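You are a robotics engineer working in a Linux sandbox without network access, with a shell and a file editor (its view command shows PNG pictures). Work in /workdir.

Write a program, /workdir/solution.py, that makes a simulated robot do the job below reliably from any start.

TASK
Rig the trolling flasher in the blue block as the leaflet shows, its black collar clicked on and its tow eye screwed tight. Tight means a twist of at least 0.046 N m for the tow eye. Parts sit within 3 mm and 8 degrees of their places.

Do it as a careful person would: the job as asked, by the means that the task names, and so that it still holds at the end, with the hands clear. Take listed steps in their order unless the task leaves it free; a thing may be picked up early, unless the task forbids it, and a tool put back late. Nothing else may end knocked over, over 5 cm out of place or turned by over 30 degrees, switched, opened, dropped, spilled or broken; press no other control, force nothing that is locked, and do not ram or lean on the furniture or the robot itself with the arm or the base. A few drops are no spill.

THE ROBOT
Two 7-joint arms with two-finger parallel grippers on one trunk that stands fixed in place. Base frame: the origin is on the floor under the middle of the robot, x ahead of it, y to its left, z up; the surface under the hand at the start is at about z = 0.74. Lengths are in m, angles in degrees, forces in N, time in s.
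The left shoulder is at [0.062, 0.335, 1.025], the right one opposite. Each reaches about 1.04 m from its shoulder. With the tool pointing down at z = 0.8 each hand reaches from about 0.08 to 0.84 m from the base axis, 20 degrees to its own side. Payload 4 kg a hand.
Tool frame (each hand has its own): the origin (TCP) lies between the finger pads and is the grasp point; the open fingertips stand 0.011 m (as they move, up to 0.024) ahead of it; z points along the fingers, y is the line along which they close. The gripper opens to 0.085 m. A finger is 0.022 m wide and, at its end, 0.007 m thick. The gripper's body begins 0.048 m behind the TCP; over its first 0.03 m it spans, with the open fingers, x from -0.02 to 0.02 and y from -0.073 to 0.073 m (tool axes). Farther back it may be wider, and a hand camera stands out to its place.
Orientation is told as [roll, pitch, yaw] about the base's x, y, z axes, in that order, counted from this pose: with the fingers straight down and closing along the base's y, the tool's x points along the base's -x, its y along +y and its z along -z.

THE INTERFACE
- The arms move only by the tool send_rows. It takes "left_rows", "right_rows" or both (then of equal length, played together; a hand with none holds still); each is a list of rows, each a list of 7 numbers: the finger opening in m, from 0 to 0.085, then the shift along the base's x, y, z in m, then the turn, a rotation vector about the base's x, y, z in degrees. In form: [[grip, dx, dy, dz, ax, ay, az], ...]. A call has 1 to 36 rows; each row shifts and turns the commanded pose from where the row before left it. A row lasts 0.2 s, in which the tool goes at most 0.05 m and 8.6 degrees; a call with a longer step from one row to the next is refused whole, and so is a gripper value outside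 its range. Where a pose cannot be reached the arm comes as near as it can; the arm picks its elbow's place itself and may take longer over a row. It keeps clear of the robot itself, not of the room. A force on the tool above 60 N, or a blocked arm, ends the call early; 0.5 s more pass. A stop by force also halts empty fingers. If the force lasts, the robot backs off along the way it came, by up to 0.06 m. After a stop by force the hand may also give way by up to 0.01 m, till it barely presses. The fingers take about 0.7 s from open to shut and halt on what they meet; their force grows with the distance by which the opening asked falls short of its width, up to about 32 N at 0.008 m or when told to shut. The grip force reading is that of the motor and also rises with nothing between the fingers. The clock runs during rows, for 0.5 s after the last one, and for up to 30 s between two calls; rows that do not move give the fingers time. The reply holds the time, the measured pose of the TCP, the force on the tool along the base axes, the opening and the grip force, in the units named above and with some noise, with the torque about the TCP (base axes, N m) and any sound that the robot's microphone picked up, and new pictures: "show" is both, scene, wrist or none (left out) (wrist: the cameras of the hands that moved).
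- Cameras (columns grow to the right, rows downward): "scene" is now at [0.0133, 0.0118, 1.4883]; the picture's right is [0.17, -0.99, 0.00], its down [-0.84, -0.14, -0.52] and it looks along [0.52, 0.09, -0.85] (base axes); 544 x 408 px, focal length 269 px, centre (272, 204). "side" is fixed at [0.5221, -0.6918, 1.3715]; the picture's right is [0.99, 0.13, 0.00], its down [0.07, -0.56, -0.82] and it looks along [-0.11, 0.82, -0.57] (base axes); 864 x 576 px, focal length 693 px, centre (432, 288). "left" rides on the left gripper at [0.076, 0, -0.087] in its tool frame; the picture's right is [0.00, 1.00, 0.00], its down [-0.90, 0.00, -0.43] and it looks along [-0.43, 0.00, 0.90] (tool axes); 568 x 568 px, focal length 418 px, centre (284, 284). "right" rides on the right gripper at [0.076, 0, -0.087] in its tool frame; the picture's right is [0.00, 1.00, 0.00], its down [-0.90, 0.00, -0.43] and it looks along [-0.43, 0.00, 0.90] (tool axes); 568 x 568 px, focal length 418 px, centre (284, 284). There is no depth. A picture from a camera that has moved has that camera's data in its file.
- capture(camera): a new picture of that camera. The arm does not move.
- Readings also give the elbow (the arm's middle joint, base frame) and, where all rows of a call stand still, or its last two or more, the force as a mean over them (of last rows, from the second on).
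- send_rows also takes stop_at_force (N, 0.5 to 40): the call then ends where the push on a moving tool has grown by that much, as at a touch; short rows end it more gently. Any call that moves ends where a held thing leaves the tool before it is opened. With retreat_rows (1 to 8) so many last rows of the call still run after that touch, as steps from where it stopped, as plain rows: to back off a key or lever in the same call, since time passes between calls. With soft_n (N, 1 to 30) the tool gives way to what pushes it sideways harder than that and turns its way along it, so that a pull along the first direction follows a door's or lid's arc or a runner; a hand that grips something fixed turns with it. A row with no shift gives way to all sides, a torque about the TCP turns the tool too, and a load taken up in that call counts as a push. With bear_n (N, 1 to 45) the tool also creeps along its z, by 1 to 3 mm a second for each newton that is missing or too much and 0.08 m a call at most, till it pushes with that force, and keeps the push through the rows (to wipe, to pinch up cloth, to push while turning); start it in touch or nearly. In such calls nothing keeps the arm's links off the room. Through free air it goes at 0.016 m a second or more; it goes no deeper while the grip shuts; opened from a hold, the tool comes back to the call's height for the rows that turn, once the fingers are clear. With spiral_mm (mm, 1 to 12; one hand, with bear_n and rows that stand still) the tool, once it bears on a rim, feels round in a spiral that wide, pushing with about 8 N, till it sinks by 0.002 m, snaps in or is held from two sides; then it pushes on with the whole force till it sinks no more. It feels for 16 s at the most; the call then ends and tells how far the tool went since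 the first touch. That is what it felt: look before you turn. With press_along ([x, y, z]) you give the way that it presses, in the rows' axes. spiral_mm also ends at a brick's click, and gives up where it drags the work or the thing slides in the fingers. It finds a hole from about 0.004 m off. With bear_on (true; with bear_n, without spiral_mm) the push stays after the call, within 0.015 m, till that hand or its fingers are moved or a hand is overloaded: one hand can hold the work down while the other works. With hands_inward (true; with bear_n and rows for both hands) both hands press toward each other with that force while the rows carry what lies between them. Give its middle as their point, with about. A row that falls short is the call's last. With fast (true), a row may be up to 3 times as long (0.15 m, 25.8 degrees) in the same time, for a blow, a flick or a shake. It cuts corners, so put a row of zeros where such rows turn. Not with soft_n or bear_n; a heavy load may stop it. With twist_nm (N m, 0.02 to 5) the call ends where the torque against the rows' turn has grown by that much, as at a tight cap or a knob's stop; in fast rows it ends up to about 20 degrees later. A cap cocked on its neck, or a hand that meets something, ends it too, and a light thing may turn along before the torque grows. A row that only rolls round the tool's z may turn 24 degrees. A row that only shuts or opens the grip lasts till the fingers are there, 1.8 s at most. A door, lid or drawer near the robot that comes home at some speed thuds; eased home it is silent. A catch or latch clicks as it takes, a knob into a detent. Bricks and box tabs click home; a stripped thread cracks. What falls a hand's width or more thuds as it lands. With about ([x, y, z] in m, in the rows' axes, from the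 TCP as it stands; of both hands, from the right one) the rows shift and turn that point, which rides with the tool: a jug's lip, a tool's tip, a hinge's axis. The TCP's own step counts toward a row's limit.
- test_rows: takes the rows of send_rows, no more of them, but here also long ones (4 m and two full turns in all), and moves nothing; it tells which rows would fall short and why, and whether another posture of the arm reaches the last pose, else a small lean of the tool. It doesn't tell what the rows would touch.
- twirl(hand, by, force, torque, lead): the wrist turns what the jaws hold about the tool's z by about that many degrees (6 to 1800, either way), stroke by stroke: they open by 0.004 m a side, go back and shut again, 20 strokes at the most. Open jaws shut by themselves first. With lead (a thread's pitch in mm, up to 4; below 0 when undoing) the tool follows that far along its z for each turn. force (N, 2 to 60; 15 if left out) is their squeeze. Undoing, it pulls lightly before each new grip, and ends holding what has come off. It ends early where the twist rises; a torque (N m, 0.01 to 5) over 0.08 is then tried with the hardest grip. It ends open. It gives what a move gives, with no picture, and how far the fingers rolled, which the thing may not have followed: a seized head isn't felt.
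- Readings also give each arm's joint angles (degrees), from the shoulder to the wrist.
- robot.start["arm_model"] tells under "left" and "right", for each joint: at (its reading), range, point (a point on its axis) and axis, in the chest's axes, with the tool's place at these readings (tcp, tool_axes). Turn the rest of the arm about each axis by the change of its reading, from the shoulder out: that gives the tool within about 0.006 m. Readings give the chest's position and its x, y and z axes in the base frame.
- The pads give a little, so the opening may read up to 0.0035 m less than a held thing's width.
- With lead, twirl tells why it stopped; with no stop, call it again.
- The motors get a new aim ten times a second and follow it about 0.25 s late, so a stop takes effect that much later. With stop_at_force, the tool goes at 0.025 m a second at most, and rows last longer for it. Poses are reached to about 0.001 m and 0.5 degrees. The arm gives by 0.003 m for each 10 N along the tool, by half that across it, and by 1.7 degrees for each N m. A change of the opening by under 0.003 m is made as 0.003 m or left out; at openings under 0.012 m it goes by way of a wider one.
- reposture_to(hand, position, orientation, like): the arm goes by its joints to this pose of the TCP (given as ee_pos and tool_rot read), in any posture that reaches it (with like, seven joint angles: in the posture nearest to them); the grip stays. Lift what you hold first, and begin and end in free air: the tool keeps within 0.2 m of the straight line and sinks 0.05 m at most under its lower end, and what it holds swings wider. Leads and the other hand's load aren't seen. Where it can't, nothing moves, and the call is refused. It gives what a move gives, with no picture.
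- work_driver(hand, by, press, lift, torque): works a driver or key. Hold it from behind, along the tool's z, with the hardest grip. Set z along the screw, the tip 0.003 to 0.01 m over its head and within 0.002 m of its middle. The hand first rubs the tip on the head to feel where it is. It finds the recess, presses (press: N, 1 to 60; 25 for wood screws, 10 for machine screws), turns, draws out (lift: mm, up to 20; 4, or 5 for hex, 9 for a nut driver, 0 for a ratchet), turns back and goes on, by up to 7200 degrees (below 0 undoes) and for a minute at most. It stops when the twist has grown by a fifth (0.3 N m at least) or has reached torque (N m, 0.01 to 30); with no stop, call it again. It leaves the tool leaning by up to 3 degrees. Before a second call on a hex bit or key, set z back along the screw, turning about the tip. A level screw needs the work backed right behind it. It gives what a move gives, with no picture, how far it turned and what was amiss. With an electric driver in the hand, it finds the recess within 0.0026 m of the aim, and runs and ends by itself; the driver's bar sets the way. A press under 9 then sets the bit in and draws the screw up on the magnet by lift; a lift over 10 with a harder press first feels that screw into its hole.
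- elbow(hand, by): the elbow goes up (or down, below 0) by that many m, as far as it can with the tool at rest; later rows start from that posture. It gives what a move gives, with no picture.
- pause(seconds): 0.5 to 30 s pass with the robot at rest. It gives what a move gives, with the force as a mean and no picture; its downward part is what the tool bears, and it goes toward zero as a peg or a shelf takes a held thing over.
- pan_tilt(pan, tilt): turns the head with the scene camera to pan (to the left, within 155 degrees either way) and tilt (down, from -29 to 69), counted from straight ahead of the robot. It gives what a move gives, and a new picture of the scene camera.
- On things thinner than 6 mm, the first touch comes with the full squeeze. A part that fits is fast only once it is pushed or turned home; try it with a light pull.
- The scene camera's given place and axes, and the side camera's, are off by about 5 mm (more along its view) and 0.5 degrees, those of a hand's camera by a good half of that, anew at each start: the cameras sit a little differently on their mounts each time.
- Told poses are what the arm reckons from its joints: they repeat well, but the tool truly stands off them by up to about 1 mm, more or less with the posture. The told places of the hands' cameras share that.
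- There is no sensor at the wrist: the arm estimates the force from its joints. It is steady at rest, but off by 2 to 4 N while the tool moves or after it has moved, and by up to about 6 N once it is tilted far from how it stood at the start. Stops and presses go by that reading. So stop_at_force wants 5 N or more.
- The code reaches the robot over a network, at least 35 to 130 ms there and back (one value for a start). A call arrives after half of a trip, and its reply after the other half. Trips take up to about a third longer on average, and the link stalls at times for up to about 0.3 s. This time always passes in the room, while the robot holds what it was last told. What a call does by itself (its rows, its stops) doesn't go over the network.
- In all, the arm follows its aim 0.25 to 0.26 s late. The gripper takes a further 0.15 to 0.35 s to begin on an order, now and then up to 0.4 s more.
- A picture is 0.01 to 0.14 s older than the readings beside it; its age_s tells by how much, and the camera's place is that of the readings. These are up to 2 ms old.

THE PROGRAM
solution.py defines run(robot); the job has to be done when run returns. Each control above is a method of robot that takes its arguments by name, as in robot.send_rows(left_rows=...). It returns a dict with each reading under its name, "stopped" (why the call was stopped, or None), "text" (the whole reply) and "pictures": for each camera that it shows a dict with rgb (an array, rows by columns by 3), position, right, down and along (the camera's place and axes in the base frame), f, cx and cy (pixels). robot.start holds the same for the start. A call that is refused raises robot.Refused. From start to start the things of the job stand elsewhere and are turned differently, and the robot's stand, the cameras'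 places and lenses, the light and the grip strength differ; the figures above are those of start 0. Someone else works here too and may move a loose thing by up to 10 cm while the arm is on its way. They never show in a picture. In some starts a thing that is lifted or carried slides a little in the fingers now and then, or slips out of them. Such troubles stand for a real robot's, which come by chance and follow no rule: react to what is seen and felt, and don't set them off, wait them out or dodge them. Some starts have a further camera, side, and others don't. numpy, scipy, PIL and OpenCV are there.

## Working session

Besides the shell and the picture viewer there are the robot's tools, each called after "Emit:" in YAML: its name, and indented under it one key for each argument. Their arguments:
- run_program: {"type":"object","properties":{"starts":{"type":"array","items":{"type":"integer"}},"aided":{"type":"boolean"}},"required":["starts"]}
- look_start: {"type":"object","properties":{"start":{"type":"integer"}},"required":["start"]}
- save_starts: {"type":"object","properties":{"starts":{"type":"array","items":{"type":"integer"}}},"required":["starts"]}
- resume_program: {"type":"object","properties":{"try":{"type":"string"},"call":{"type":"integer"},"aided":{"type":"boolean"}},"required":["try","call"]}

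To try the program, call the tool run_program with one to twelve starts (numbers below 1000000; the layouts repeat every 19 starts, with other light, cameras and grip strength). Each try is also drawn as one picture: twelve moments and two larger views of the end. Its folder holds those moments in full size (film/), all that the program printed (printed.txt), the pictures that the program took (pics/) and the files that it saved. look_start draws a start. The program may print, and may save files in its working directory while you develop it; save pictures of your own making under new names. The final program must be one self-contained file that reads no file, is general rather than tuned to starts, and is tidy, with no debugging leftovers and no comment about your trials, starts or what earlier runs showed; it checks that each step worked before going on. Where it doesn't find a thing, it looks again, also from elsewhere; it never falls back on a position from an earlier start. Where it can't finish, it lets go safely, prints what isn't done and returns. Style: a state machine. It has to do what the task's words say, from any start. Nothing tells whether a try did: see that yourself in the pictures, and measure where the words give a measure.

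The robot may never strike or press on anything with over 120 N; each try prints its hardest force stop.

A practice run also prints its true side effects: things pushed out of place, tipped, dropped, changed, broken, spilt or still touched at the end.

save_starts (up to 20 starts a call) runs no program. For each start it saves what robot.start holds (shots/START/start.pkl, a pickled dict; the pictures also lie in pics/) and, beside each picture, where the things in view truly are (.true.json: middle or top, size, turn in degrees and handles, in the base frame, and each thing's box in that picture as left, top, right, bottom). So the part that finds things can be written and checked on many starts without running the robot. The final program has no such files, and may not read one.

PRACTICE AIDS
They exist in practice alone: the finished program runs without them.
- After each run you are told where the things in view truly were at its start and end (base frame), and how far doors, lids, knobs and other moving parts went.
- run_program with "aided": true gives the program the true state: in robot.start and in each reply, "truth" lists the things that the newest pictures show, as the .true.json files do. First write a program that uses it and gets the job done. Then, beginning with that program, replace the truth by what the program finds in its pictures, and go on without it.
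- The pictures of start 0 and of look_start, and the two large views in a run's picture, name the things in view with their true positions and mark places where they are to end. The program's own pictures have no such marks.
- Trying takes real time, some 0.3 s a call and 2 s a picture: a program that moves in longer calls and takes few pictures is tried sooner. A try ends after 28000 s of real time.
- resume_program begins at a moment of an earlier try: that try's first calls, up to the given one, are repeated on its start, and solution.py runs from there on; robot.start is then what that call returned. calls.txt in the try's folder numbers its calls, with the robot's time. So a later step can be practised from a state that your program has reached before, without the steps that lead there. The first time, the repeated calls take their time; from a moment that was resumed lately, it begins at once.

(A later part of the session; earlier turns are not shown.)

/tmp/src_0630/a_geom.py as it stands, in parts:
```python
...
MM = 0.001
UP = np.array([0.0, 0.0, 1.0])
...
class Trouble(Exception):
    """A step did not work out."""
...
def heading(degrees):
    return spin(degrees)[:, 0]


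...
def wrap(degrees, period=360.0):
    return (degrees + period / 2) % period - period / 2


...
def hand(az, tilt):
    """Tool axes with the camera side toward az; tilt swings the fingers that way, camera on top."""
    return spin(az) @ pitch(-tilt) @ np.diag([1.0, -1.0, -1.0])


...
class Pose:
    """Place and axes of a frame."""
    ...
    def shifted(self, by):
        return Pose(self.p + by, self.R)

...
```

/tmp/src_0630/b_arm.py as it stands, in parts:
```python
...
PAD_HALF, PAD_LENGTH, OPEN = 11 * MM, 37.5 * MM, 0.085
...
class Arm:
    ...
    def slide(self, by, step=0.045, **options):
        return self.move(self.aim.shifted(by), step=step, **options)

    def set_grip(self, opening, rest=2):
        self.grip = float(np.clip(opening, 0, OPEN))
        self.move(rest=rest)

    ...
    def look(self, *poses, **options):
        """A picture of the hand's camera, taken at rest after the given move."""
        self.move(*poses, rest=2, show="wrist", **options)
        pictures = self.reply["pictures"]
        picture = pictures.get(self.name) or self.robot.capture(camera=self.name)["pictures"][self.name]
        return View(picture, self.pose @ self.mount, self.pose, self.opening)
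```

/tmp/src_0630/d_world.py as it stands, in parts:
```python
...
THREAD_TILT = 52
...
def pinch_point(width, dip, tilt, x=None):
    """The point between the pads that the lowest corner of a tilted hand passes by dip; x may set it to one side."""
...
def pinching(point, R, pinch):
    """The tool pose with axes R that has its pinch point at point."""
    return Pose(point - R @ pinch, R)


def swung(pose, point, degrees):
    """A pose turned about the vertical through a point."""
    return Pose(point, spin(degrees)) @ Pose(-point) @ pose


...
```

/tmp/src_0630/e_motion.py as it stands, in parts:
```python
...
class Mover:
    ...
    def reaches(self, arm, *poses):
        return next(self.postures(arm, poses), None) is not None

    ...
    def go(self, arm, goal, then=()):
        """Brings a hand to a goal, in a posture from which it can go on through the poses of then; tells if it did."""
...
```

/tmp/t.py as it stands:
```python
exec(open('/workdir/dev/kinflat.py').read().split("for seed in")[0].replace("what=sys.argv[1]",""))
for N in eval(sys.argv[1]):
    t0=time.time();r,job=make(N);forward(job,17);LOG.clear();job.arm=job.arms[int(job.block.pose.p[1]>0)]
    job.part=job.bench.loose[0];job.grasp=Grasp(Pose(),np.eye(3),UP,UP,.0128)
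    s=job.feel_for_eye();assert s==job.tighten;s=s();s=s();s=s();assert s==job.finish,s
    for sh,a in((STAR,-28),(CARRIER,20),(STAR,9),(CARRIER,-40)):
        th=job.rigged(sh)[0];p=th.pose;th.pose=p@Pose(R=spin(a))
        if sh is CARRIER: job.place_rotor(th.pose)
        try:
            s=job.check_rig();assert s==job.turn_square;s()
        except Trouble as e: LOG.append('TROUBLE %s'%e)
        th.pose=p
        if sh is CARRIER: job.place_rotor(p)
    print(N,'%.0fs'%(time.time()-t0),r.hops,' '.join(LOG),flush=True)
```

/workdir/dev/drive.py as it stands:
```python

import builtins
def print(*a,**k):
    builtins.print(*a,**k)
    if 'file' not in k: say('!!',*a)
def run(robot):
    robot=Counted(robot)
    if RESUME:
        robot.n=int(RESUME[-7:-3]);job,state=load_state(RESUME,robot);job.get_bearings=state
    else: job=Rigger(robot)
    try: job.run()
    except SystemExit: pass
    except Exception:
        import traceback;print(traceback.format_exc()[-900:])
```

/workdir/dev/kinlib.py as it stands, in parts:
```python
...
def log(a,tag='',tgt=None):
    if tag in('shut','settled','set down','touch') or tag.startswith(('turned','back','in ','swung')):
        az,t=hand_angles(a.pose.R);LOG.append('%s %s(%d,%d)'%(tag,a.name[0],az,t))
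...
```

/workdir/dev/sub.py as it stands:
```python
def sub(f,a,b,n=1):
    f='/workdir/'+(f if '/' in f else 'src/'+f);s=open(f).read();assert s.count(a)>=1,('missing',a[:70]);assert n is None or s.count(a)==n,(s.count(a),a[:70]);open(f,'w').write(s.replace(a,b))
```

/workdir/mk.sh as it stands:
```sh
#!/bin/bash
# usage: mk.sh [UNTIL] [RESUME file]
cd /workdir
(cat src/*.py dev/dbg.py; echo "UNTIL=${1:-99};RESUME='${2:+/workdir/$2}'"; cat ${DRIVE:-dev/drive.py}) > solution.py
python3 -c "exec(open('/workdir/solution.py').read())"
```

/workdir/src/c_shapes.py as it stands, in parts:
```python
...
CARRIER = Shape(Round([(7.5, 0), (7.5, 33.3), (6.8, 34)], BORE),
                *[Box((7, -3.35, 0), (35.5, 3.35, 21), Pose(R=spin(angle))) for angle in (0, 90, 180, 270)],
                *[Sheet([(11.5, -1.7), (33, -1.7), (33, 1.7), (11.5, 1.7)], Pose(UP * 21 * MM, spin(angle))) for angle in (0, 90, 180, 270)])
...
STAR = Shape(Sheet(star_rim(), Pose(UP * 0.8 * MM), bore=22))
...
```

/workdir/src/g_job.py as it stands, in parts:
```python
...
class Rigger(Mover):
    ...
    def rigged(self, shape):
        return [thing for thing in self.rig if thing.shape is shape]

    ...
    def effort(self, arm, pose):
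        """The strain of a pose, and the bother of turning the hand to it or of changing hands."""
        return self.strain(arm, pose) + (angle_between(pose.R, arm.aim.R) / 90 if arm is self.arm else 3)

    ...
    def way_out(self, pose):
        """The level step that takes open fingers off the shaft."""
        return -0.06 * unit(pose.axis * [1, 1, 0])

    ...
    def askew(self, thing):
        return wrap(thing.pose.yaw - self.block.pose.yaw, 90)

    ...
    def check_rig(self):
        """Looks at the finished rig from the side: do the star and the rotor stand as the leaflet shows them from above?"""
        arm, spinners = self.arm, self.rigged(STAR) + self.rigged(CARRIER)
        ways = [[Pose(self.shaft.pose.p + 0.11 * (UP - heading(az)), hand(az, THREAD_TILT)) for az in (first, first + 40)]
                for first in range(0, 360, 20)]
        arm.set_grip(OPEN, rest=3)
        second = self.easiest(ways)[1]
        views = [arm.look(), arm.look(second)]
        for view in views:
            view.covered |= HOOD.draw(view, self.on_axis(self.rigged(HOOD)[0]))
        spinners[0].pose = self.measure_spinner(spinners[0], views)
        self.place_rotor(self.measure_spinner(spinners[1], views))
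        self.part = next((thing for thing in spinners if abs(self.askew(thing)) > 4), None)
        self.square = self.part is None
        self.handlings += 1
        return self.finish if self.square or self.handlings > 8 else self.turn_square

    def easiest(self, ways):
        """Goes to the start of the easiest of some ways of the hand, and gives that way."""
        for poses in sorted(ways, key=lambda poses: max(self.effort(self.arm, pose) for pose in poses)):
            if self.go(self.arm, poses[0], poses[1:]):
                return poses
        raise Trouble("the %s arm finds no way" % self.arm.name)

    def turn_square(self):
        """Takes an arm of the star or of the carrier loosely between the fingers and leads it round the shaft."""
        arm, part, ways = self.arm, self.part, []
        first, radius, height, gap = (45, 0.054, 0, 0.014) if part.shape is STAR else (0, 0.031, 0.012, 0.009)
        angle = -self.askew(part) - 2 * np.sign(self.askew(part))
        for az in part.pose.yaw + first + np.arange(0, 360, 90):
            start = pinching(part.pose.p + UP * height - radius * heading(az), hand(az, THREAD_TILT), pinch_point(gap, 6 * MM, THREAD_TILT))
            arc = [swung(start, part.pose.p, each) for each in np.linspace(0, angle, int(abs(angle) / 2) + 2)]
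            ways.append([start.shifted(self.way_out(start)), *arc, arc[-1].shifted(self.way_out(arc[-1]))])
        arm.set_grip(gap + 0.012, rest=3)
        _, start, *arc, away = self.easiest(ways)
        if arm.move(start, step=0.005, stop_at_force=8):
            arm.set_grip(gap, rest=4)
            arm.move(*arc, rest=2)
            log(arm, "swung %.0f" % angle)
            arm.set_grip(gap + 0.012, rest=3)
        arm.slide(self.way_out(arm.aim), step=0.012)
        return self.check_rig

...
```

```bash
cd /workdir; python3 - <<'E'
import sys
sys.path.insert(0,'/workdir/dev')
from sub import sub
sub('g_job.py','''        arm, spinners = self.arm, self.rigged(STAR) + self.rigged(CARRIER)
        ways = [[Pose(self.shaft.pose.p + 0.11 * (UP - heading(az)), hand(az, THREAD_TILT)) for az in (first, first + 40)]
                for first in range(0, 360, 20)]
        arm.set_grip(OPEN, rest=3)
        second = self.easiest(ways)[1]
        views = [arm.look(), arm.look(second)]
''','''        spinners = self.rigged(STAR) + self.rigged(CARRIER)
        ways = [(0, [Pose(self.shaft.pose.p + 0.11 * (UP - heading(az)), hand(az, THREAD_TILT)) for az in (first, first + 40)])
                for first in range(0, 360, 20)]
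        second = self.easiest(ways, OPEN)[1]
        views = [self.arm.look(), self.arm.look(second)]
''')
sub('g_job.py','''        return self.finish if self.square or self.handlings > 8 else self.turn_square

    def easiest(self, ways):
        """Goes to the start of the easiest of some ways of the hand, and gives that way."""
        for poses in sorted(ways, key=lambda poses: max(self.effort(self.arm, pose) for pose in poses)):
            if self.go(self.arm, poses[0], poses[1:]):
                return poses
        raise Trouble("the %s arm finds no way" % self.arm.name)
''','''        return self.finish if self.square or self.handlings > 10 else self.turn_square

    def easiest(self, ways, opening):
        """Takes a hand to the start of the easiest of some ways, each given with its cost, and gives that way."""
        options = [(cost + max(self.effort(arm, pose) for pose in poses), arm, poses) for cost, poses in ways for arm in self.arms]
        for _, arm, poses in sorted(options, key=lambda option: option[0]):
            if self.reaches(arm, *poses):
                arm.set_grip(opening, rest=3)
                if self.go(arm, poses[0], poses[1:]):
                    self.arm = arm
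                    return poses
        raise Trouble("there is no way to the rig")
''')
sub('g_job.py','''        arm, part, ways = self.arm, self.part, []
        first, radius, height, gap = (45, 0.054, 0, 0.014) if part.shape is STAR else (0, 0.031, 0.012, 0.009)
        angle = -self.askew(part) - 2 * np.sign(self.askew(part))
        for az in part.pose.yaw + first + np.arange(0, 360, 90):
            start = pinching(part.pose.p + UP * height - radius * heading(az), hand(az, THREAD_TILT), pinch_point(gap, 6 * MM, THREAD_TILT))
            arc = [swung(start, part.pose.p, each) for each in np.linspace(0, angle, int(abs(angle) / 2) + 2)]
            ways.append([start.shifted(self.way_out(start)), *arc, arc[-1].shifted(self.way_out(arc[-1]))])
        arm.set_grip(gap + 0.012, rest=3)
        _, start, *arc, away = self.easiest(ways)
''','''        part, ways, askew = self.part, [], self.askew(self.part)
        first, radius, height, gap = (45, 0.054, 0, 0.014) if part.shape is STAR else (0, 0.031, 0.012, 0.009)
        for az, share, tilt in itertools.product(part.pose.yaw + first + np.arange(0, 360, 90), (1, 0.5, 0.3), (THREAD_TILT, 62)):
            start = pinching(part.pose.p + UP * height - radius * heading(az), hand(az, tilt), pinch_point(gap, 6 * MM, tilt))
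            angle = -share * askew - 2 * np.sign(askew)
            arc = [swung(start, part.pose.p, each) for each in np.linspace(0, angle, int(abs(angle) / 2) + 2)]
            outside = [pose.shifted(0.6 * self.way_out(pose)) for pose in (start, arc[-1])]
            ways.append((4 / share + tilt / 10, [outside[0], *arc, outside[1]]))
        _, start, *arc, away = self.easiest(ways, gap + 0.012)
        arm = self.arm
''')
sub('g_job.py','''            log(arm, "swung %.0f" % angle)
            arm.set_grip(gap + 0.012, rest=3)
        arm.slide(self.way_out(arm.aim), step=0.012)
''','''            log(arm, "swung %.0f" % wrap(arc[-1].yaw - start.yaw))
            arm.set_grip(gap + 0.012, rest=3)
        arm.slide(0.6 * self.way_out(arm.aim), step=0.012)
''')
E
sed -i 's/_, start, \*arc, away = self.easiest/_, start, *arc, _ = self.easiest/' src/g_job.py
./mk.sh; cat dev/kinlib.py; (python3 /tmp/t.py "range(0,10)" > /tmp/t1.txt 2>&1 &) ; timeout 560 python3 /tmp/t.py "range(10,19)"; cat /tmp/t1.txt
```

```text
"""offline kinematic test of the planner: kinsim.py layouts..."""
exec(open('/workdir/dev/teye.py').read().split("if __name__")[0])
import time
class Sim:
    class Refused(Exception): pass
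    def __init__(s,N):
        s.start=pickle.load(open('/workdir/shots/%d/start.pkl'%N,'rb'));s.ch={n:Chain(s.start,n) for n in('left','right')}
        s.q={n:PARKED.copy() for n in s.ch};s.p={n:s.ch[n].forward(s.q[n])[0] for n in s.ch};s.o={n:.085 for n in s.ch};s.hops=0
        s.start={**s.start,**s.reply()}
    def reply(s):
        r=dict(stopped=None,text='heard: snap',t=0)
        for n in s.ch:
            r[n+'_ee_pos']=s.p[n].p;r[n+'_tool_rot']=Rotation.from_matrix(s.p[n].R@FINGERS_DOWN).as_euler('xyz',degrees=True)
            r[n+'_opening']=s.o[n];r[n+'_force']=[0,0,0];r[n+'_joint angles']=s.q[n]
        return r
    def send_rows(s,**kw):
        for n in s.ch:
            for row in kw.get(n+'_rows',[]):
                g=s.p[n].nudged(np.r_[row[1:4],np.radians(row[4:])])
                for p in spread([s.p[n],g])[1:]:
                    q=s.ch[n].solve(s.q[n],p,12)
                    if q is None or np.any(abs(q)>s.ch[n].limits[:,1]): raise Trouble('row fails %s %s %s'%(n,s.q[n].round(),p.p))
                    s.q[n]=q
                s.p[n]=g;s.o[n]=row[0] if row[0]>0 else s.job.grasp.width
        return s.reply()
    def pause(s,**kw): return s.reply()
    def twirl(s,**kw): return {**s.reply(),'stopped':'torque asked for'}
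    def reposture_to(s,hand,position,orientation,like):
        p=Pose(position,Rotation.from_euler('xyz',orientation,degrees=True).as_matrix()@FINGERS_DOWN)
        q=s.ch[hand].solve(np.array(like),p,20);s.hops+=1
        z=min(s.ch[hand].forward(e)[0].p[2] for e in np.linspace(s.q[hand],q,9))
        if z<min(p.p[2],s.p[hand].p[2])-.05: print('   !! sinks');raise s.Refused()
        s.q[hand]=q;s.p[hand]=p;return s.reply()
class V:
    covered=0
    def in_hand(s): return s
def _look(self,*poses,**kw): self.move(*poses,rest=1,**kw);return V()
Arm.look=_look
fit=lambda shape,pose,*a,**k:(pose,1.0)
best_move=lambda shape,pose,*a,**k:pose
Rigger.find_again=lambda self,thing,views:thing.pose
presence=lambda *a:1
HOOD.draw=lambda *a:0
Rigger.measure_spinner=lambda self,t,v:t.pose
Rigger.check_rim_hold=lambda *a:None
_low=Rigger.lower
def _lower(self,distance,down=-UP,**k):
    st=sys._getframe(1).f_code.co_name
    if st=='lower_on_shaft' and sys._getframe(2).f_code.co_name=='start_eye': distance-=.009
    elif st in('put_back','set_down'): distance-=.001
    elif st in('stand_shaft',) or k.get('force')==6: distance-=.004
    return _low(self,distance,down,**k)
Rigger.lower=_lower
note=lambda *a:None
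LOG=[]
def log(a,tag='',tgt=None):
    if tag in('shut','settled','set down','touch') or tag.startswith(('turned','back','in ','swung')):
        az,t=hand_angles(a.pose.R);LOG.append('%s %s(%d,%d)'%(tag,a.name[0],az,t))
def make(N):
    r=Sim(N);job=r.job=Rigger(r);job.bench=loadb(N);[setattr(t,'measured',False) for t in job.bench.loose];job.block=[t for t in job.bench.fixtures if t.shape is BLOCK][0]
    return r,job
10 4s 22 swung 30 l(47,51) swung -22 l(-91,51) swung -11 l(43,51) swung 42 l(-87,51)
11 5s 15 swung 16 r(122,51) swung -22 r(87,51) swung -11 r(-47,51) swung 42 r(1,51)
12 4s 17 swung 16 r(122,51) swung -22 r(87,51) swung -11 l(42,51) swung 42 r(1,52)
13 5s 16 swung 30 r(136,51) swung -22 r(87,51) swung -11 r(-47,51) swung 14 r(-26,51)
14 4s 14 swung 16 r(122,51) swung -22 r(87,51) swung -11 r(-47,52) TROUBLE there is no way to the rig
15 3s 22 swung 30 l(-43,52) swung -22 l(-92,51) swung -11 l(-47,52) swung 42 l(1,52)
16 5s 16 swung 16 r(122,51) swung -22 r(87,51) swung -11 r(-47,51) swung 14 r(-26,52)
17 12s 21 swung 30 l(47,51) swung -22 l(-91,51) swung -11 l(43,52) swung 22 r(-17,52)
18 4s 17 swung 16 r(123,51) swung -22 r(88,51) swung -11 l(43,52) swung 42 r(2,52)
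0 4s 26 swung 30 l(46,52) swung -22 l(-92,51) swung -11 l(42,51) swung 42 r(91,51)
1 5s 25 swung 30 l(46,51) swung -22 l(-92,51) swung -11 l(42,51) swung 42 r(91,51)
2 5s 17 swung 30 r(136,51) swung -22 r(87,51) swung -11 r(-47,51) swung 42 r(1,52)
3 5s 16 swung 16 r(122,51) swung -22 r(87,51) swung -11 r(-47,51) swung 42 r(1,52)
4 4s 13 swung 30 r(137,51) swung -22 r(88,51) swung -11 r(-46,51) TROUBLE there is no way to the rig
5 4s 17 swung 16 r(122,51) swung -22 r(87,51) swung -11 l(42,51) swung 42 r(1,52)
6 4s 17 swung 16 r(122,51) swung -22 r(87,51) swung -11 r(-47,51) swung 22 r(-18,52)
7 5s 17 swung 16 r(123,51) swung -22 r(88,51) swung -11 l(43,52) swung 22 r(-17,52)
8 5s 22 swung 30 r(-43,52) swung -22 r(87,51) swung -11 r(-47,52) swung 42 l(-88,51)
9 2s 15 swung 30 l(-42,52) swung -22 l(-91,51) swung -11 l(-46,51) swung 42 l(2,51)
```

```bash
cd /workdir; DRIVE=dev/d23.py ./mk.sh; rm -rf dev/bak/src_run023; cp -r src dev/bak/src_run023
```

```text
(no output)
```

Emit:
run_program:
  starts: [69,70,71,72,73,74,75,76,77,78,79,80]
  aided: true

```text
start 69: the program ran to its end; ended at 2253 s after 826 calls; force stops 0; side effects: none; picture: runs/023_start69/film.png
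truly, at the start (base frame, m): keel weight middle [0.566, 0.413, 0.766], turned 47.0 degrees; green rig bead middle [0.408, 0.301, 0.763], turned 24.0 degrees; star bush middle [0.306, 0.334, 0.767], turned -34.0 degrees; disc star middle [0.49, 0.35, 0.779], turned -90.0 degrees; red rig bead middle [0.511, 0.435, 0.763], turned -141.0 degrees; leaf carrier middle [0.331, 0.427, 0.775], turned 113.0 degrees; core tube middle [0.525, -0.065, 0.783], turned -90.0 degrees; rotor leaf middle [0.511, -0.125, 0.804], turned 0.0 degrees; rotor leaf middle [0.511, -0.17, 0.804], turned 0.0 degrees; rotor leaf middle [0.511, -0.215, 0.804], turned 0.0 degrees; rotor leaf middle [0.511, -0.26, 0.804], turned 0.0 degrees; leaf hood middle [0.424, -0.276, 0.767], turned 106.0 degrees; red rig bead middle [0.558, 0.057, 0.763], turned 2.0 degrees; nose cone middle [0.34, -0.16, 0.766], turned -90.0 degrees; green rig bead middle [0.407, -0.135, 0.763], turned -104.0 degrees; flasher shaft middle [0.4, 0.074, 0.772], turned 0.0 degrees
truly, at the end (base frame, m): keel weight middle [0.475, 0.061, 0.795], turned 17.0 degrees; green rig bead middle [0.476, 0.06, 0.969], turned 23.0 degrees; star bush middle [0.476, 0.06, 0.822], turned -46.0 degrees; disc star middle [0.475, 0.06, 0.821], turned -91.0 degrees; red rig bead middle [0.476, 0.06, 0.944], turned -173.0 degrees; leaf carrier middle [0.476, 0.06, 0.857], turned 90.0 degrees; core tube middle [0.476, 0.06, 0.9], turned -9.0 degrees; rotor leaf middle [0.477, 0.083, 0.884], turned 90.0 degrees; rotor leaf middle [0.454, 0.061, 0.884], turned 179.0 degrees; rotor leaf middle [0.498, 0.061, 0.884], turned -1.0 degrees; rotor leaf middle [0.477, 0.039, 0.884], turned -90.0 degrees; leaf hood middle [0.476, 0.06, 0.929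], turned 104.0 degrees; red rig bead middle [0.476, 0.06, 0.835], turned 59.0 degrees; nose cone middle [0.476, 0.06, 0.956], turned 70.0 degrees; green rig bead middle [0.476, 0.061, 0.808], turned -64.0 degrees; flasher shaft middle [0.476, 0.06, 0.873], turned -91.0 degrees
Step 3: the green bead slipped from the fingers.
Step 16: the nose cone slipped from the fingers.
Step 16: the nose cone is not between the fingers.
Step 16: the nose cone is not between the fingers.
Step 16: the nose cone does not come to lie as it should.
The flasher is rigged.

start 70: the program ran to its end; ended at 186 s after 45 calls; force stops 0; side effects: fl shaft is still touched; picture: runs/023_start70/film.png
truly, at the start (base frame, m): keel weight middle [0.241, -0.06, 0.766], turned 90.0 degrees; green rig bead middle [0.354, 0.208, 0.763], turned -58.0 degrees; star bush middle [0.317, 0.305, 0.767], turned -23.0 degrees; disc star middle [0.44, 0.25, 0.779], turned -90.0 degrees; red rig bead middle [0.279, 0.257, 0.763], turned -71.0 degrees; leaf carrier middle [0.424, 0.107, 0.775], turned -170.0 degrees; core tube middle [0.475, -0.165, 0.783], turned -90.0 degrees; rotor leaf middle [0.461, -0.225, 0.804], turned 0.0 degrees; rotor leaf middle [0.461, -0.27, 0.804], turned 0.0 degrees; rotor leaf middle [0.461, -0.315, 0.804], turned 0.0 degrees; rotor leaf middle [0.461, -0.36, 0.804], turned 0.0 degrees; leaf hood middle [0.378, -0.38, 0.767], turned 101.0 degrees; red rig bead middle [0.522, -0.12, 0.763], turned -64.0 degrees; nose cone middle [0.29, -0.26, 0.765], turned -90.0 degrees; green rig bead middle [0.503, -0.076, 0.763], turned 164.0 degrees; flasher shaft middle [0.35, -0.026, 0.772], turned 0.0 degrees
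truly, at the end (base frame, m): keel weight middle [0.241, -0.06, 0.766], turned 90.0 degrees; green rig bead middle [0.354, 0.208, 0.763], turned -58.0 degrees; star bush middle [0.317, 0.305, 0.767], turned -23.0 degrees; disc star middle [0.44, 0.25, 0.779], turned -90.0 degrees; red rig bead middle [0.279, 0.257, 0.763], turned -71.0 degrees; leaf carrier middle [0.424, 0.107, 0.775], turned -170.0 degrees; core tube middle [0.475, -0.165, 0.783], turned -90.0 degrees; rotor leaf middle [0.461, -0.225, 0.804], turned 0.0 degrees; rotor leaf middle [0.461, -0.27, 0.804], turned 0.0 degrees; rotor leaf middle [0.461, -0.315, 0.804], turned 0.0 degrees; rotor leaf middle [0.461, -0.36, 0.804], turned 0.0 degrees; leaf hood middle [0.378, -0.38, 0.767], turned 101.0 degrees; red rig bead middle [0.522, -0.12, 0.763], turned -64.0 degrees; nose cone middle [0.29, -0.26, 0.766], turned -90.0 degrees; green rig bead middle [0.503, -0.076, 0.763], turned 164.0 degrees; flasher shaft middle [0.35, -0.026, 0.817], turned 0.0 degrees
Traceback (most recent call last):
  File "solution.py", line 2660, in run
    try: job.run()
         ~~~~~~~^^
  File "solution.py", line 1614, in run
    state = state()
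  File "solution.py", line 1863, in take
    return self.place()
           ~~~~~~~~~~^^
  File "solution.py", line 2670, in place
    if not hasattr(self,'lay'): self.lay=int(norm(BOARDS-[x for sh in(KEEL,HOOD,CARRIER) for x in [t for t in self.bench.loose if t.shape is sh][0].middle[:2]]).argmin())
                                                                                                  ~~~~~~~~~~~~~~~~~~~~~~~~~~~~~~~~~~~~~~~~~~~~~~^^^
IndexError: list index out of range

start 71: the program ran to its end; ended at 1563 s after 607 calls; force stops 0; side effects: none; picture: runs/023_start71/film.png
truly, at the start (base frame, m): keel weight middle [0.253, -0.231, 0.766], turned 121.0 degrees; green rig bead middle [0.383, -0.007, 0.763], turned 78.0 degrees; star bush middle [0.317, 0.333, 0.75], turned -68.0 degrees; disc star middle [0.44, 0.2, 0.779], turned -90.0 degrees; red rig bead middle [0.371, 0.218, 0.763], turned 6.0 degrees; leaf carrier middle [0.488, 0.071, 0.775], turned 38.0 degrees; core tube middle [0.475, -0.215, 0.783], turned -90.0 degrees; rotor leaf middle [0.461, -0.275, 0.804], turned 0.0 degrees; rotor leaf middle [0.461, -0.32, 0.804], turned 0.0 degrees; rotor leaf middle [0.461, -0.365, 0.804], turned 0.0 degrees; rotor leaf middle [0.461, -0.41, 0.804], turned 0.0 degrees; leaf hood middle [0.251, -0.392, 0.767], turned -112.0 degrees; red rig bead middle [0.499, -0.024, 0.763], turned 148.0 degrees; nose cone middle [0.29, -0.31, 0.765], turned -90.0 degrees; green rig bead middle [0.288, -0.031, 0.763], turned 137.0 degrees; flasher shaft middle [0.35, -0.076, 0.772], turned 0.0 degrees
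truly, at the end (base frame, m): keel weight middle [0.425, -0.09, 0.795], turned 140.0 degrees; green rig bead middle [0.378, 0.072, 0.763], turned 78.0 degrees; star bush middle [0.426, -0.09, 0.822], turned -113.0 degrees; disc star middle [0.426, -0.09, 0.821], turned -91.0 degrees; red rig bead middle [0.371, 0.218, 0.763], turned 6.0 degrees; leaf carrier middle [0.427, -0.09, 0.857], turned 0.0 degrees; core tube middle [0.428, -0.09, 0.9], turned -153.0 degrees; rotor leaf middle [0.546, -0.226, 0.755], turned -89.0 degrees; rotor leaf middle [0.428, -0.112, 0.884], turned -91.0 degrees; rotor leaf middle [0.429, -0.067, 0.884], turned 90.0 degrees; rotor leaf middle [0.45, -0.091, 0.884], turned 0.0 degrees; leaf hood middle [0.251, -0.392, 0.767], turned -112.0 degrees; red rig bead middle [0.426, -0.09, 0.835], turned 169.0 degrees; nose cone middle [0.29, -0.31, 0.766], turned -90.0 degrees; green rig bead middle [0.426, -0.09, 0.808], turned 136.0 degrees; flasher shaft middle [0.427, -0.09, 0.873], turned 90.0 degrees
Step 3: the green bead is not between the fingers.
Step 4: the star bush slipped from the fingers.
Step 13: the leaf slipped from the fingers.
Step 13: there is no way to take the leaf.
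Step 13: there is no way to take the leaf.
Step 13: there is no way to take the leaf.
Step 13: there is no way to take the leaf.
Step 13: there is no way to take the leaf.
Step 13: there is no way to take the leaf.
Not done: leaf, leaf hood, red bead, nose cone, green bead, tow eye, setting the star and the rotor square.

start 72: the program ran to its end; ended at 1374 s after 596 calls; force stops 0; side effects: none; picture: runs/023_start72/film.png
truly, at the start (base frame, m): keel weight middle [0.416, 0.287, 0.766], turned -103.0 degrees; green rig bead middle [0.39, 0.156, 0.763], turned 115.0 degrees; star bush middle [0.49, 0.182, 0.767], turned 59.0 degrees; disc star middle [0.59, 0.2, 0.779], turned -90.0 degrees; red rig bead middle [0.499, 0.073, 0.763], turned 25.0 degrees; leaf carrier middle [0.591, 0.023, 0.775], turned -177.0 degrees; core tube middle [0.625, -0.215, 0.783], turned -90.0 degrees; rotor leaf middle [0.611, -0.275, 0.804], turned 0.0 degrees; rotor leaf middle [0.611, -0.32, 0.804], turned 0.0 degrees; rotor leaf middle [0.611, -0.365, 0.804], turned 0.0 degrees; rotor leaf middle [0.611, -0.41, 0.804], turned 0.0 degrees; leaf hood middle [0.405, -0.151, 0.767], turned 51.0 degrees; red rig bead middle [0.513, -0.311, 0.763], turned 116.0 degrees; nose cone middle [0.44, -0.31, 0.766], turned -90.0 degrees; green rig bead middle [0.663, -0.173, 0.763], turned -137.0 degrees; flasher shaft middle [0.5, -0.076, 0.772], turned 0.0 degrees
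truly, at the end (base frame, m): keel weight middle [0.576, -0.089, 0.795], turned -118.0 degrees; green rig bead middle [0.417, 0.08, 0.763], turned 122.0 degrees; star bush middle [0.577, -0.09, 0.822], turned 32.0 degrees; disc star middle [0.577, -0.089, 0.821], turned -107.0 degrees; red rig bead middle [0.577, -0.09, 0.835], turned 2.0 degrees; leaf carrier middle [0.578, -0.09, 0.857], turned 136.0 degrees; core tube middle [0.579, -0.09, 0.9], turned -134.0 degrees; rotor leaf middle [0.563, -0.074, 0.884], turned 136.0 degrees; rotor leaf middle [0.626, -0.203, 0.773], turned 2.0 degrees; rotor leaf middle [0.595, -0.074, 0.884], turned 46.0 degrees; rotor leaf middle [0.564, -0.106, 0.884], turned -134.0 degrees; leaf hood middle [0.405, -0.151, 0.767], turned 51.0 degrees; red rig bead middle [0.513, -0.311, 0.763], turned 116.0 degrees; nose cone middle [0.44, -0.31, 0.766], turned -90.0 degrees; green rig bead middle [0.576, -0.09, 0.808], turned 167.0 degrees; flasher shaft middle [0.578, -0.09, 0.873], turned 90.0 degrees
Step 2: the keel weight slipped from the fingers.
layout 15 DROP leaf
Step 12: dropped on purpose.
Step 13: the leaf is not where it was.
Step 13: there is no way to slide the leaf.
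Step 13: there is no way to slide the leaf.
Step 13: there is no way to slide the leaf.
Step 13: there is no way to slide the leaf.
Step 13: there is no way to slide the leaf.
Step 13: the leaf does not come to lie as it should.
Not done: leaf, leaf hood, red bead, nose cone, green bead, tow eye, setting the star and the rotor square.

start 73: the program ran to its end; ended at 1580 s after 565 calls; force stops 0; side effects: none; picture: runs/023_start73/film.png
truly, at the start (base frame, m): keel weight middle [0.249, -0.055, 0.766], turned -79.0 degrees; green rig bead middle [0.228, 0.305, 0.745], turned 165.0 degrees; star bush middle [0.319, 0.203, 0.767], turned 94.0 degrees; disc star middle [0.44, 0.25, 0.779], turned -90.0 degrees; red rig bead middle [0.336, 0.32, 0.763], turned -47.0 degrees; leaf carrier middle [0.455, 0.115, 0.775], turned -90.0 degrees; core tube middle [0.475, -0.165, 0.783], turned -90.0 degrees; rotor leaf middle [0.461, -0.225, 0.804], turned 0.0 degrees; rotor leaf middle [0.461, -0.27, 0.804], turned 0.0 degrees; rotor leaf middle [0.461, -0.315, 0.804], turned 0.0 degrees; rotor leaf middle [0.461, -0.36, 0.804], turned 0.0 degrees; leaf hood middle [0.229, -0.181, 0.765], turned -178.0 degrees; red rig bead middle [0.296, -0.04, 0.763], turned 15.0 degrees; nose cone middle [0.29, -0.26, 0.765], turned -90.0 degrees; green rig bead middle [0.417, -0.267, 0.763], turned -54.0 degrees; flasher shaft middle [0.35, -0.026, 0.772], turned 0.0 degrees
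truly, at the end (base frame, m): keel weight middle [0.426, -0.04, 0.795], turned -110.0 degrees; green rig bead middle [0.429, -0.04, 0.969], turned -160.0 degrees; star bush middle [0.427, -0.04, 0.822], turned 100.0 degrees; disc star middle [0.427, -0.04, 0.821], turned -2.0 degrees; red rig bead middle [0.429, -0.04, 0.944], turned -72.0 degrees; leaf carrier middle [0.427, -0.04, 0.857], turned 0.0 degrees; core tube middle [0.428, -0.04, 0.9], turned -171.0 degrees; rotor leaf middle [0.406, -0.04, 0.885], turned -180.0 degrees; rotor leaf middle [0.429, -0.063, 0.884], turned -90.0 degrees; rotor leaf middle [0.451, -0.041, 0.884], turned 0.0 degrees; rotor leaf middle [0.428, -0.019, 0.884], turned 90.0 degrees; leaf hood middle [0.429, -0.04, 0.929], turned 101.0 degrees; red rig bead middle [0.427, -0.04, 0.835], turned 175.0 degrees; nose cone middle [0.429, -0.04, 0.956], turned -80.0 degrees; green rig bead middle [0.426, -0.04, 0.808], turned -110.0 degrees; flasher shaft middle [0.427, -0.04, 0.873], turned 90.0 degrees
The flasher is rigged.

start 74: the program ran to its end; ended at 171 s after 43 calls; force stops 0; side effects: fl shaft is still touched; picture: runs/023_start74/film.png
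truly, at the start (base frame, m): keel weight middle [0.291, 0.105, 0.766], turned 102.0 degrees; green rig bead middle [0.31, 0.16, 0.763], turned -54.0 degrees; star bush middle [0.29, 0.016, 0.767], turned 121.0 degrees; disc star middle [0.49, 0.3, 0.779], turned -90.0 degrees; red rig bead middle [0.399, 0.346, 0.763], turned 119.0 degrees; leaf carrier middle [0.289, 0.23, 0.775], turned 89.0 degrees; core tube middle [0.525, -0.115, 0.783], turned -90.0 degrees; rotor leaf middle [0.511, -0.175, 0.804], turned 0.0 degrees; rotor leaf middle [0.511, -0.22, 0.804], turned 0.0 degrees; rotor leaf middle [0.511, -0.265, 0.804], turned 0.0 degrees; rotor leaf middle [0.511, -0.31, 0.804], turned 0.0 degrees; leaf hood middle [0.336, -0.326, 0.767], turned -80.0 degrees; red rig bead middle [0.557, -0.221, 0.763], turned 8.0 degrees; nose cone middle [0.34, -0.21, 0.765], turned -90.0 degrees; green rig bead middle [0.562, 0.005, 0.763], turned -148.0 degrees; flasher shaft middle [0.4, 0.024, 0.772], turned 0.0 degrees
truly, at the end (base frame, m): keel weight middle [0.291, 0.105, 0.766], turned 102.0 degrees; green rig bead middle [0.31, 0.16, 0.763], turned -54.0 degrees; star bush middle [0.29, 0.016, 0.767], turned 121.0 degrees; disc star middle [0.49, 0.3, 0.779], turned -90.0 degrees; red rig bead middle [0.399, 0.346, 0.763], turned 119.0 degrees; leaf carrier middle [0.289, 0.23, 0.775], turned 89.0 degrees; core tube middle [0.525, -0.115, 0.783], turned -90.0 degrees; rotor leaf middle [0.511, -0.175, 0.804], turned 0.0 degrees; rotor leaf middle [0.511, -0.22, 0.804], turned 0.0 degrees; rotor leaf middle [0.511, -0.265, 0.804], turned 0.0 degrees; rotor leaf middle [0.511, -0.31, 0.804], turned 0.0 degrees; leaf hood middle [0.336, -0.326, 0.767],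 turned -80.0 degrees; red rig bead middle [0.557, -0.221, 0.763], turned 8.0 degrees; nose cone middle [0.34, -0.21, 0.766], turned -90.0 degrees; green rig bead middle [0.562, 0.005, 0.763], turned -148.0 degrees; flasher shaft middle [0.399, 0.024, 0.817], turned 0.0 degrees
Traceback (most recent call last):
  File "solution.py", line 2660, in run
    try: job.run()
         ~~~~~~~^^
  File "solution.py", line 1614, in run
    state = state()
  File "solution.py", line 1863, in take
    return self.place()
           ~~~~~~~~~~^^
  File "solution.py", line 2670, in place
    if not hasattr(self,'lay'): self.lay=int(norm(BOARDS-[x for sh in(KEEL,HOOD,CARRIER) for x in [t for t in self.bench.loose if t.shape is sh][0].middle[:2]]).argmin())
                                                                                                  ~~~~~~~~~~~~~~~~~~~~~~~~~~~~~~~~~~~~~~~~~~~~~~^^^
IndexError: list index out of range

start 75: the program ran to its end; ended at 1936 s after 773 calls; force stops 0; side effects: none; picture: runs/023_start75/film.png
truly, at the start (base frame, m): keel weight middle [0.317, 0.431, 0.766], turned -28.0 degrees; green rig bead middle [0.294, 0.319, 0.763], turned 123.0 degrees; star bush middle [0.348, 0.219, 0.767], turned 19.0 degrees; disc star middle [0.49, 0.35, 0.779], turned -90.0 degrees; red rig bead middle [0.388, 0.353, 0.763], turned -158.0 degrees; leaf carrier middle [0.542, 0.227, 0.775], turned -117.0 degrees; core tube middle [0.525, -0.065, 0.783], turned -90.0 degrees; rotor leaf middle [0.511, -0.125, 0.804], turned 0.0 degrees; rotor leaf middle [0.511, -0.17, 0.804], turned 0.0 degrees; rotor leaf middle [0.511, -0.215, 0.804], turned 0.0 degrees; rotor leaf middle [0.511, -0.26, 0.804], turned 0.0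 degrees; leaf hood middle [0.312, -0.271, 0.767], turned 89.0 degrees; red rig bead middle [0.412, -0.063, 0.763], turned -78.0 degrees; nose cone middle [0.34, -0.16, 0.766], turned -90.0 degrees; green rig bead middle [0.471, -0.092, 0.763], turned -45.0 degrees; flasher shaft middle [0.4, 0.074, 0.772], turned 0.0 degrees
truly, at the end (base frame, m): keel weight middle [0.476, 0.06, 0.795], turned -121.0 degrees; green rig bead middle [0.294, 0.319, 0.763], turned 123.0 degrees; star bush middle [0.477, 0.06, 0.822], turned 11.0 degrees; disc star middle [0.477, 0.06, 0.821], turned -86.0 degrees; red rig bead middle [0.388, 0.353, 0.763], turned -158.0 degrees; leaf carrier middle [0.478, 0.06, 0.857], turned -61.0 degrees; core tube middle [0.479, 0.06, 0.9], turned 2.0 degrees; rotor leaf middle [0.459, 0.049, 0.885], turned -151.0 degrees; rotor leaf middle [0.49, 0.04, 0.884], turned -62.0 degrees; rotor leaf middle [0.321, -0.103, 0.759], turned 89.0 degrees; rotor leaf middle [0.498, 0.07, 0.884], turned 29.0 degrees; leaf hood middle [0.312, -0.271, 0.767], turned 89.0 degrees; red rig bead middle [0.477, 0.06, 0.835], turned -124.0 degrees; nose cone middle [0.34, -0.16, 0.766], turned -90.0 degrees; green rig bead middle [0.476, 0.06, 0.808], turned -94.0 degrees; flasher shaft middle [0.478, 0.06, 0.873], turned -90.0 degrees
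Step 1: the shaft does not go into the block.
layout 18 DROP leaf
Step 11: dropped on purpose.
Step 13: the leaf is not between the fingers.
Step 13: the leaf is not between the fingers.
Step 13: the leaf does not come to lie as it should.
Step 13: the leaf is not between the fingers.
Step 13: the leaf is not between the fingers.
Step 13: the leaf is not between the fingers.
Step 13: the leaf is not between the fingers.
Not done: leaf, leaf hood, red bead, nose cone, green bead, tow eye, setting the star and the rotor square.

start 76: the program ran to its end; ended at 2366 s after 887 calls; force stops 0; side effects: none; picture: runs/023_start76/film.png
truly, at the start (base frame, m): keel weight middle [0.462, 0.298, 0.766], turned -41.0 degrees; green rig bead middle [0.574, 0.446, 0.746], turned -15.0 degrees; star bush middle [0.433, 0.359, 0.767], turned -77.0 degrees; disc star middle [0.54, 0.35, 0.779], turned -90.0 degrees; red rig bead middle [0.397, 0.446, 0.746], turned -178.0 degrees; leaf carrier middle [0.536, 0.213, 0.775], turned -64.0 degrees; core tube middle [0.575, -0.065, 0.783], turned -90.0 degrees; rotor leaf middle [0.561, -0.125, 0.804], turned 0.0 degrees; rotor leaf middle [0.561, -0.17, 0.804], turned 0.0 degrees; rotor leaf middle [0.561, -0.215, 0.804], turned 0.0 degrees; rotor leaf middle [0.561, -0.26, 0.804], turned 0.0 degrees; leaf hood middle [0.34, 0.059, 0.767], turned -125.0 degrees; red rig bead middle [0.416, -0.028, 0.763], turned 78.0 degrees; nose cone middle [0.39, -0.16, 0.766], turned -90.0 degrees; green rig bead middle [0.619, -0.07, 0.763], turned 88.0 degrees; flasher shaft middle [0.45, 0.074, 0.772], turned 0.0 degrees
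truly, at the end (base frame, m): keel weight middle [0.526, 0.061, 0.795], turned -82.0 degrees; green rig bead middle [0.53, 0.061, 0.969], turned -15.0 degrees; star bush middle [0.526, 0.061, 0.822], turned -87.0 degrees; disc star middle [0.526, 0.061, 0.821], turned -91.0 degrees; red rig bead middle [0.529, 0.061, 0.944], turned -7.0 degrees; leaf carrier middle [0.527, 0.061, 0.857], turned 178.0 degrees; core tube middle [0.528, 0.061, 0.9], turned 142.0 degrees; rotor leaf middle [0.55, 0.059, 0.884], turned -2.0 degrees; rotor leaf middle [0.527, 0.039, 0.884], turned -92.0 degrees; rotor leaf middle [0.529, 0.083, 0.884], turned 88.0 degrees; rotor leaf middle [0.506, 0.06, 0.885], turned 178.0 degrees; leaf hood middle [0.529, 0.061, 0.929], turned -155.0 degrees; red rig bead middle [0.527, 0.061, 0.835], turned 79.0 degrees; nose cone middle [0.53, 0.061, 0.956], turned -79.0 degrees; green rig bead middle [0.526, 0.06, 0.808], turned 108.0 degrees; flasher shaft middle [0.527, 0.06, 0.873], turned -90.0 degrees
Step 8: the leaf carrier slipped from the fingers.
Step 9: the core tube slipped from the fingers.
layout 0 DROP leaf
Step 13: dropped on purpose.
Step 13: the leaf slipped from the fingers.
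Step 13: the leaf slipped from the fingers.
Step 13: the leaf slipped from the fingers.
Step 13: the leaf does not come to lie as it should.
The flasher is rigged.

start 77: the program ran to its end; ended at 1327 s after 507 calls; force stops 0; side effects: none; picture: runs/023_start77/film.png
truly, at the start (base frame, m): keel weight middle [0.464, 0.27, 0.766], turned 75.0 degrees; green rig bead middle [0.551, 0.4, 0.745], turned 19.0 degrees; star bush middle [0.391, 0.238, 0.767], turned 97.0 degrees; disc star middle [0.54, 0.3, 0.779], turned -90.0 degrees; red rig bead middle [0.358, 0.023, 0.763], turned 0.0 degrees; leaf carrier middle [0.563, 0.12, 0.775], turned -177.0 degrees; core tube middle [0.575, -0.115, 0.783], turned -90.0 degrees; rotor leaf middle [0.561, -0.175, 0.804], turned 0.0 degrees; rotor leaf middle [0.561, -0.22, 0.804], turned 0.0 degrees; rotor leaf middle [0.561, -0.265, 0.804], turned 0.0 degrees; rotor leaf middle [0.561, -0.31, 0.804], turned 0.0 degrees; leaf hood middle [0.423, -0.33, 0.767], turned -134.0 degrees; red rig bead middle [0.648, -0.238, 0.745], turned -165.0 degrees; nose cone middle [0.39, -0.21, 0.766], turned -90.0 degrees; green rig bead middle [0.406, -0.022, 0.763], turned -86.0 degrees; flasher shaft middle [0.45, 0.024, 0.772], turned 0.0 degrees
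truly, at the end (base frame, m): keel weight middle [0.525, 0.01, 0.795], turned 76.0 degrees; star bush middle [0.526, 0.01, 0.822], turned 79.0 degrees; disc star middle [0.526, 0.011, 0.821], turned 2.0 degrees; red rig bead middle [0.526, 0.01, 0.835], turned 34.0 degrees; leaf carrier middle [0.525, 0.01, 0.857], turned -152.0 degrees; core tube middle [0.525, 0.01, 0.9], turned -62.0 degrees; rotor leaf middle [0.545, 0.02, 0.884], turned 29.0 degrees; rotor leaf middle [0.505, -0.001, 0.884], turned -152.0 degrees; rotor leaf middle [0.536, -0.01, 0.884], turned -62.0 degrees; rotor leaf middle [0.551, -0.241, 0.763], turned -97.0 degrees; leaf hood middle [0.423, -0.33, 0.767], turned -134.0 degrees; red rig bead middle [0.648, -0.238, 0.745], turned -165.0 degrees; nose cone middle [0.39, -0.21, 0.766], turned -90.0 degrees; green rig bead middle [0.525, 0.01, 0.808], turned -59.0 degrees; flasher shaft middle [0.525, 0.01, 0.873], turned -88.0 degrees; star collar middle [0.526, 0.01, 0.826], turned 137.0 degrees
layout 1 DROP leaf
Step 10: dropped on purpose.
Step 13: there is no way to slide the leaf.
Step 13: there is no way to slide the leaf.
Step 13: there is no way to slide the leaf.
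Step 13: there is no way to slide the leaf.
Step 13: there is no way to slide the leaf.
Step 13: there is no way to slide the leaf.
Step 13: there is no way to slide the leaf.
Not done: leaf, leaf hood, red bead, nose cone, green bead, tow eye, setting the star and the rotor square.

start 78: the program ran to its end; ended at 1044 s after 397 calls; force stops 0; side effects: fl star on the floor; picture: runs/023_start78/film.png
truly, at the start (base frame, m): keel weight middle [0.449, 0.114, 0.766], turned 41.0 degrees; green rig bead middle [0.531, 0.05, 0.763], turned -44.0 degrees; star bush middle [0.337, -0.052, 0.767], turned -133.0 degrees; disc star middle [0.54, 0.25, 0.779], turned -90.0 degrees; red rig bead middle [0.322, 0.111, 0.745], turned -58.0 degrees; leaf carrier middle [0.395, 0.32, 0.775], turned -103.0 degrees; core tube middle [0.575, -0.165, 0.783], turned -90.0 degrees; rotor leaf middle [0.561, -0.225, 0.804], turned 0.0 degrees; rotor leaf middle [0.561, -0.27, 0.804], turned 0.0 degrees; rotor leaf middle [0.561, -0.315, 0.804], turned 0.0 degrees; rotor leaf middle [0.561, -0.36, 0.804], turned 0.0 degrees; leaf hood middle [0.376, -0.328, 0.767], turned 177.0 degrees; red rig bead middle [0.418, -0.03, 0.763], turned -165.0 degrees; nose cone middle [0.39, -0.26, 0.766], turned -90.0 degrees; green rig bead middle [0.406, -0.135, 0.763], turned 108.0 degrees; flasher shaft middle [0.45, -0.026, 0.772], turned 0.0 degrees
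truly, at the end (base frame, m): keel weight middle [0.526, -0.04, 0.795], turned 19.0 degrees; green rig bead middle [0.527, -0.04, 0.808], turned -50.0 degrees; star bush middle [0.527, -0.04, 0.822], turned -103.0 degrees; disc star middle [0.369, 0.275, 0.001], turned -40.0 degrees; red rig bead middle [0.322, 0.111, 0.745], turned -58.0 degrees; leaf carrier middle [0.395, 0.32, 0.775], turned -103.0 degrees; core tube middle [0.575, -0.165, 0.783], turned -90.0 degrees; rotor leaf middle [0.561, -0.225, 0.804], turned 0.0 degrees; rotor leaf middle [0.561, -0.27, 0.804], turned 0.0 degrees; rotor leaf middle [0.561, -0.315, 0.804], turned 0.0 degrees; rotor leaf middle [0.561, -0.36, 0.804], turned 0.0 degrees; leaf hood middle [0.376, -0.328, 0.767], turned 177.0 degrees; red rig bead middle [0.418, -0.03, 0.763], turned -165.0 degrees; nose cone middle [0.39, -0.26, 0.766], turned -90.0 degrees; green rig bead middle [0.406, -0.135, 0.763], turned 108.0 degrees; flasher shaft middle [0.528, -0.04, 0.873], turned 90.0 degrees
Step 2: the keel weight slipped from the fingers.
layout 2 DROP disc star
Step 5: dropped on purpose.
Step 5: the disc star is not where it was.
Step 5: the disc star is not where it was.
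Step 5: the disc star is not between the fingers.
Step 5: the disc star is not to be seen.
Step 5: the disc star is not to be seen.
Step 5: the disc star is not to be seen.
Not done: disc star, collar, red bead, leaf carrier, core tube, leaf, leaf, leaf, leaf, leaf hood, red bead, nose cone, green bead, tow eye, setting the star and the rotor square.

start 79: the program ran to its end; ended at 1576 s after 591 calls; force stops 0; side effects: none; picture: runs/023_start79/film.png
truly, at the start (base frame, m): keel weight middle [0.368, 0.255, 0.766], turned -40.0 degrees; green rig bead middle [0.46, 0.118, 0.763], turned 136.0 degrees; star bush middle [0.382, 0.058, 0.767], turned 158.0 degrees; disc star middle [0.54, 0.2, 0.779], turned -90.0 degrees; red rig bead middle [0.351, 0.22, 0.763], turned 151.0 degrees; leaf carrier middle [0.315, -0.085, 0.769], turned -12.0 degrees; core tube middle [0.575, -0.215, 0.783], turned -90.0 degrees; rotor leaf middle [0.561, -0.275, 0.804], turned 0.0 degrees; rotor leaf middle [0.561, -0.32, 0.804], turned 0.0 degrees; rotor leaf middle [0.561, -0.365, 0.804], turned 0.0 degrees; rotor leaf middle [0.561, -0.41, 0.804], turned 0.0 degrees; leaf hood middle [0.354, -0.441, 0.767], turned 40.0 degrees; red rig bead middle [0.459, -0.227, 0.763], turned 17.0 degrees; nose cone middle [0.39, -0.31, 0.766], turned -90.0 degrees; green rig bead middle [0.646, -0.203, 0.745], turned 43.0 degrees; flasher shaft middle [0.45, -0.076, 0.772], turned 0.0 degrees
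truly, at the end (base frame, m): keel weight middle [0.525, -0.09, 0.795], turned -47.0 degrees; green rig bead middle [0.523, -0.09, 0.969], turned 129.0 degrees; star bush middle [0.524, -0.09, 0.822], turned 137.0 degrees; disc star middle [0.524, -0.09, 0.821], turned -91.0 degrees; red rig bead middle [0.524, -0.09, 0.944], turned 133.0 degrees; leaf carrier middle [0.524, -0.09, 0.857], turned 90.0 degrees; core tube middle [0.524, -0.09, 0.9], turned -108.0 degrees; rotor leaf middle [0.503, -0.091, 0.884], turned 180.0 degrees; rotor leaf middle [0.524, -0.112, 0.884], turned -90.0 degrees; rotor leaf middle [0.547, -0.09, 0.884], turned 0.0 degrees; rotor leaf middle [0.523, -0.068, 0.884], turned 90.0 degrees; leaf hood middle [0.524, -0.09, 0.929], turned 130.0 degrees; red rig bead middle [0.524, -0.09, 0.835], turned 28.0 degrees; nose cone middle [0.524, -0.09, 0.956], turned -101.0 degrees; green rig bead middle [0.524, -0.09, 0.808], turned -44.0 degrees; flasher shaft middle [0.524, -0.09, 0.873], turned 89.0 degrees
layout 3 DROP disc star
Step 5: dropped on purpose.
The flasher is rigged.

start 80: the program ran to its end; ended at 1738 s after 631 calls; force stops 0; side effects: none; picture: runs/023_start80/film.png
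truly, at the start (base frame, m): keel weight middle [0.264, 0.26, 0.766], turned 13.0 degrees; green rig bead middle [0.304, 0.158, 0.763], turned -151.0 degrees; star bush middle [0.244, 0.011, 0.767], turned 142.0 degrees; disc star middle [0.44, 0.2, 0.779], turned -90.0 degrees; red rig bead middle [0.228, -0.149, 0.745], turned -116.0 degrees; leaf carrier middle [0.471, 0.019, 0.775], turned -159.0 degrees; core tube middle [0.475, -0.215, 0.783], turned -90.0 degrees; rotor leaf middle [0.461, -0.275, 0.804], turned 0.0 degrees; rotor leaf middle [0.461, -0.32, 0.804], turned 0.0 degrees; rotor leaf middle [0.461, -0.365, 0.804], turned 0.0 degrees; rotor leaf middle [0.461, -0.41, 0.804], turned 0.0 degrees; leaf hood middle [0.349, -0.392, 0.767], turned 46.0 degrees; red rig bead middle [0.265, -0.106, 0.763], turned -90.0 degrees; nose cone middle [0.29, -0.31, 0.766], turned -90.0 degrees; green rig bead middle [0.508, -0.158, 0.763], turned 57.0 degrees; flasher shaft middle [0.35, -0.076, 0.772], turned 0.0 degrees
truly, at the end (base frame, m): keel weight middle [0.425, -0.09, 0.795], turned 15.0 degrees; green rig bead middle [0.429, -0.09, 0.969], turned -122.0 degrees; star bush middle [0.426, -0.09, 0.822], turned -168.0 degrees; disc star middle [0.426, -0.09, 0.821], turned -91.0 degrees; red rig bead middle [0.429, -0.09, 0.944], turned -76.0 degrees; leaf carrier middle [0.427, -0.09, 0.857], turned -180.0 degrees; core tube middle [0.428, -0.09, 0.9], turned -174.0 degrees; rotor leaf middle [0.406, -0.091, 0.885], turned -180.0 degrees; rotor leaf middle [0.429, -0.111, 0.884], turned -90.0 degrees; rotor leaf middle [0.429, -0.067, 0.884], turned 90.0 degrees; rotor leaf middle [0.45, -0.09, 0.884], turned 0.0 degrees; leaf hood middle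 [0.428, -0.09, 0.929], turned 59.0 degrees; red rig bead middle [0.427, -0.09, 0.835], turned -69.0 degrees; nose cone middle [0.429, -0.09, 0.956], turned -81.0 degrees; green rig bead middle [0.426, -0.09, 0.808], turned 27.0 degrees; flasher shaft middle [0.427, -0.09, 0.873], turned 90.0 degrees
layout 4 DROP shaft
Step 1: dropped on purpose.
Step 18: the tow eye is not where it was.
The flasher is rigged.
```

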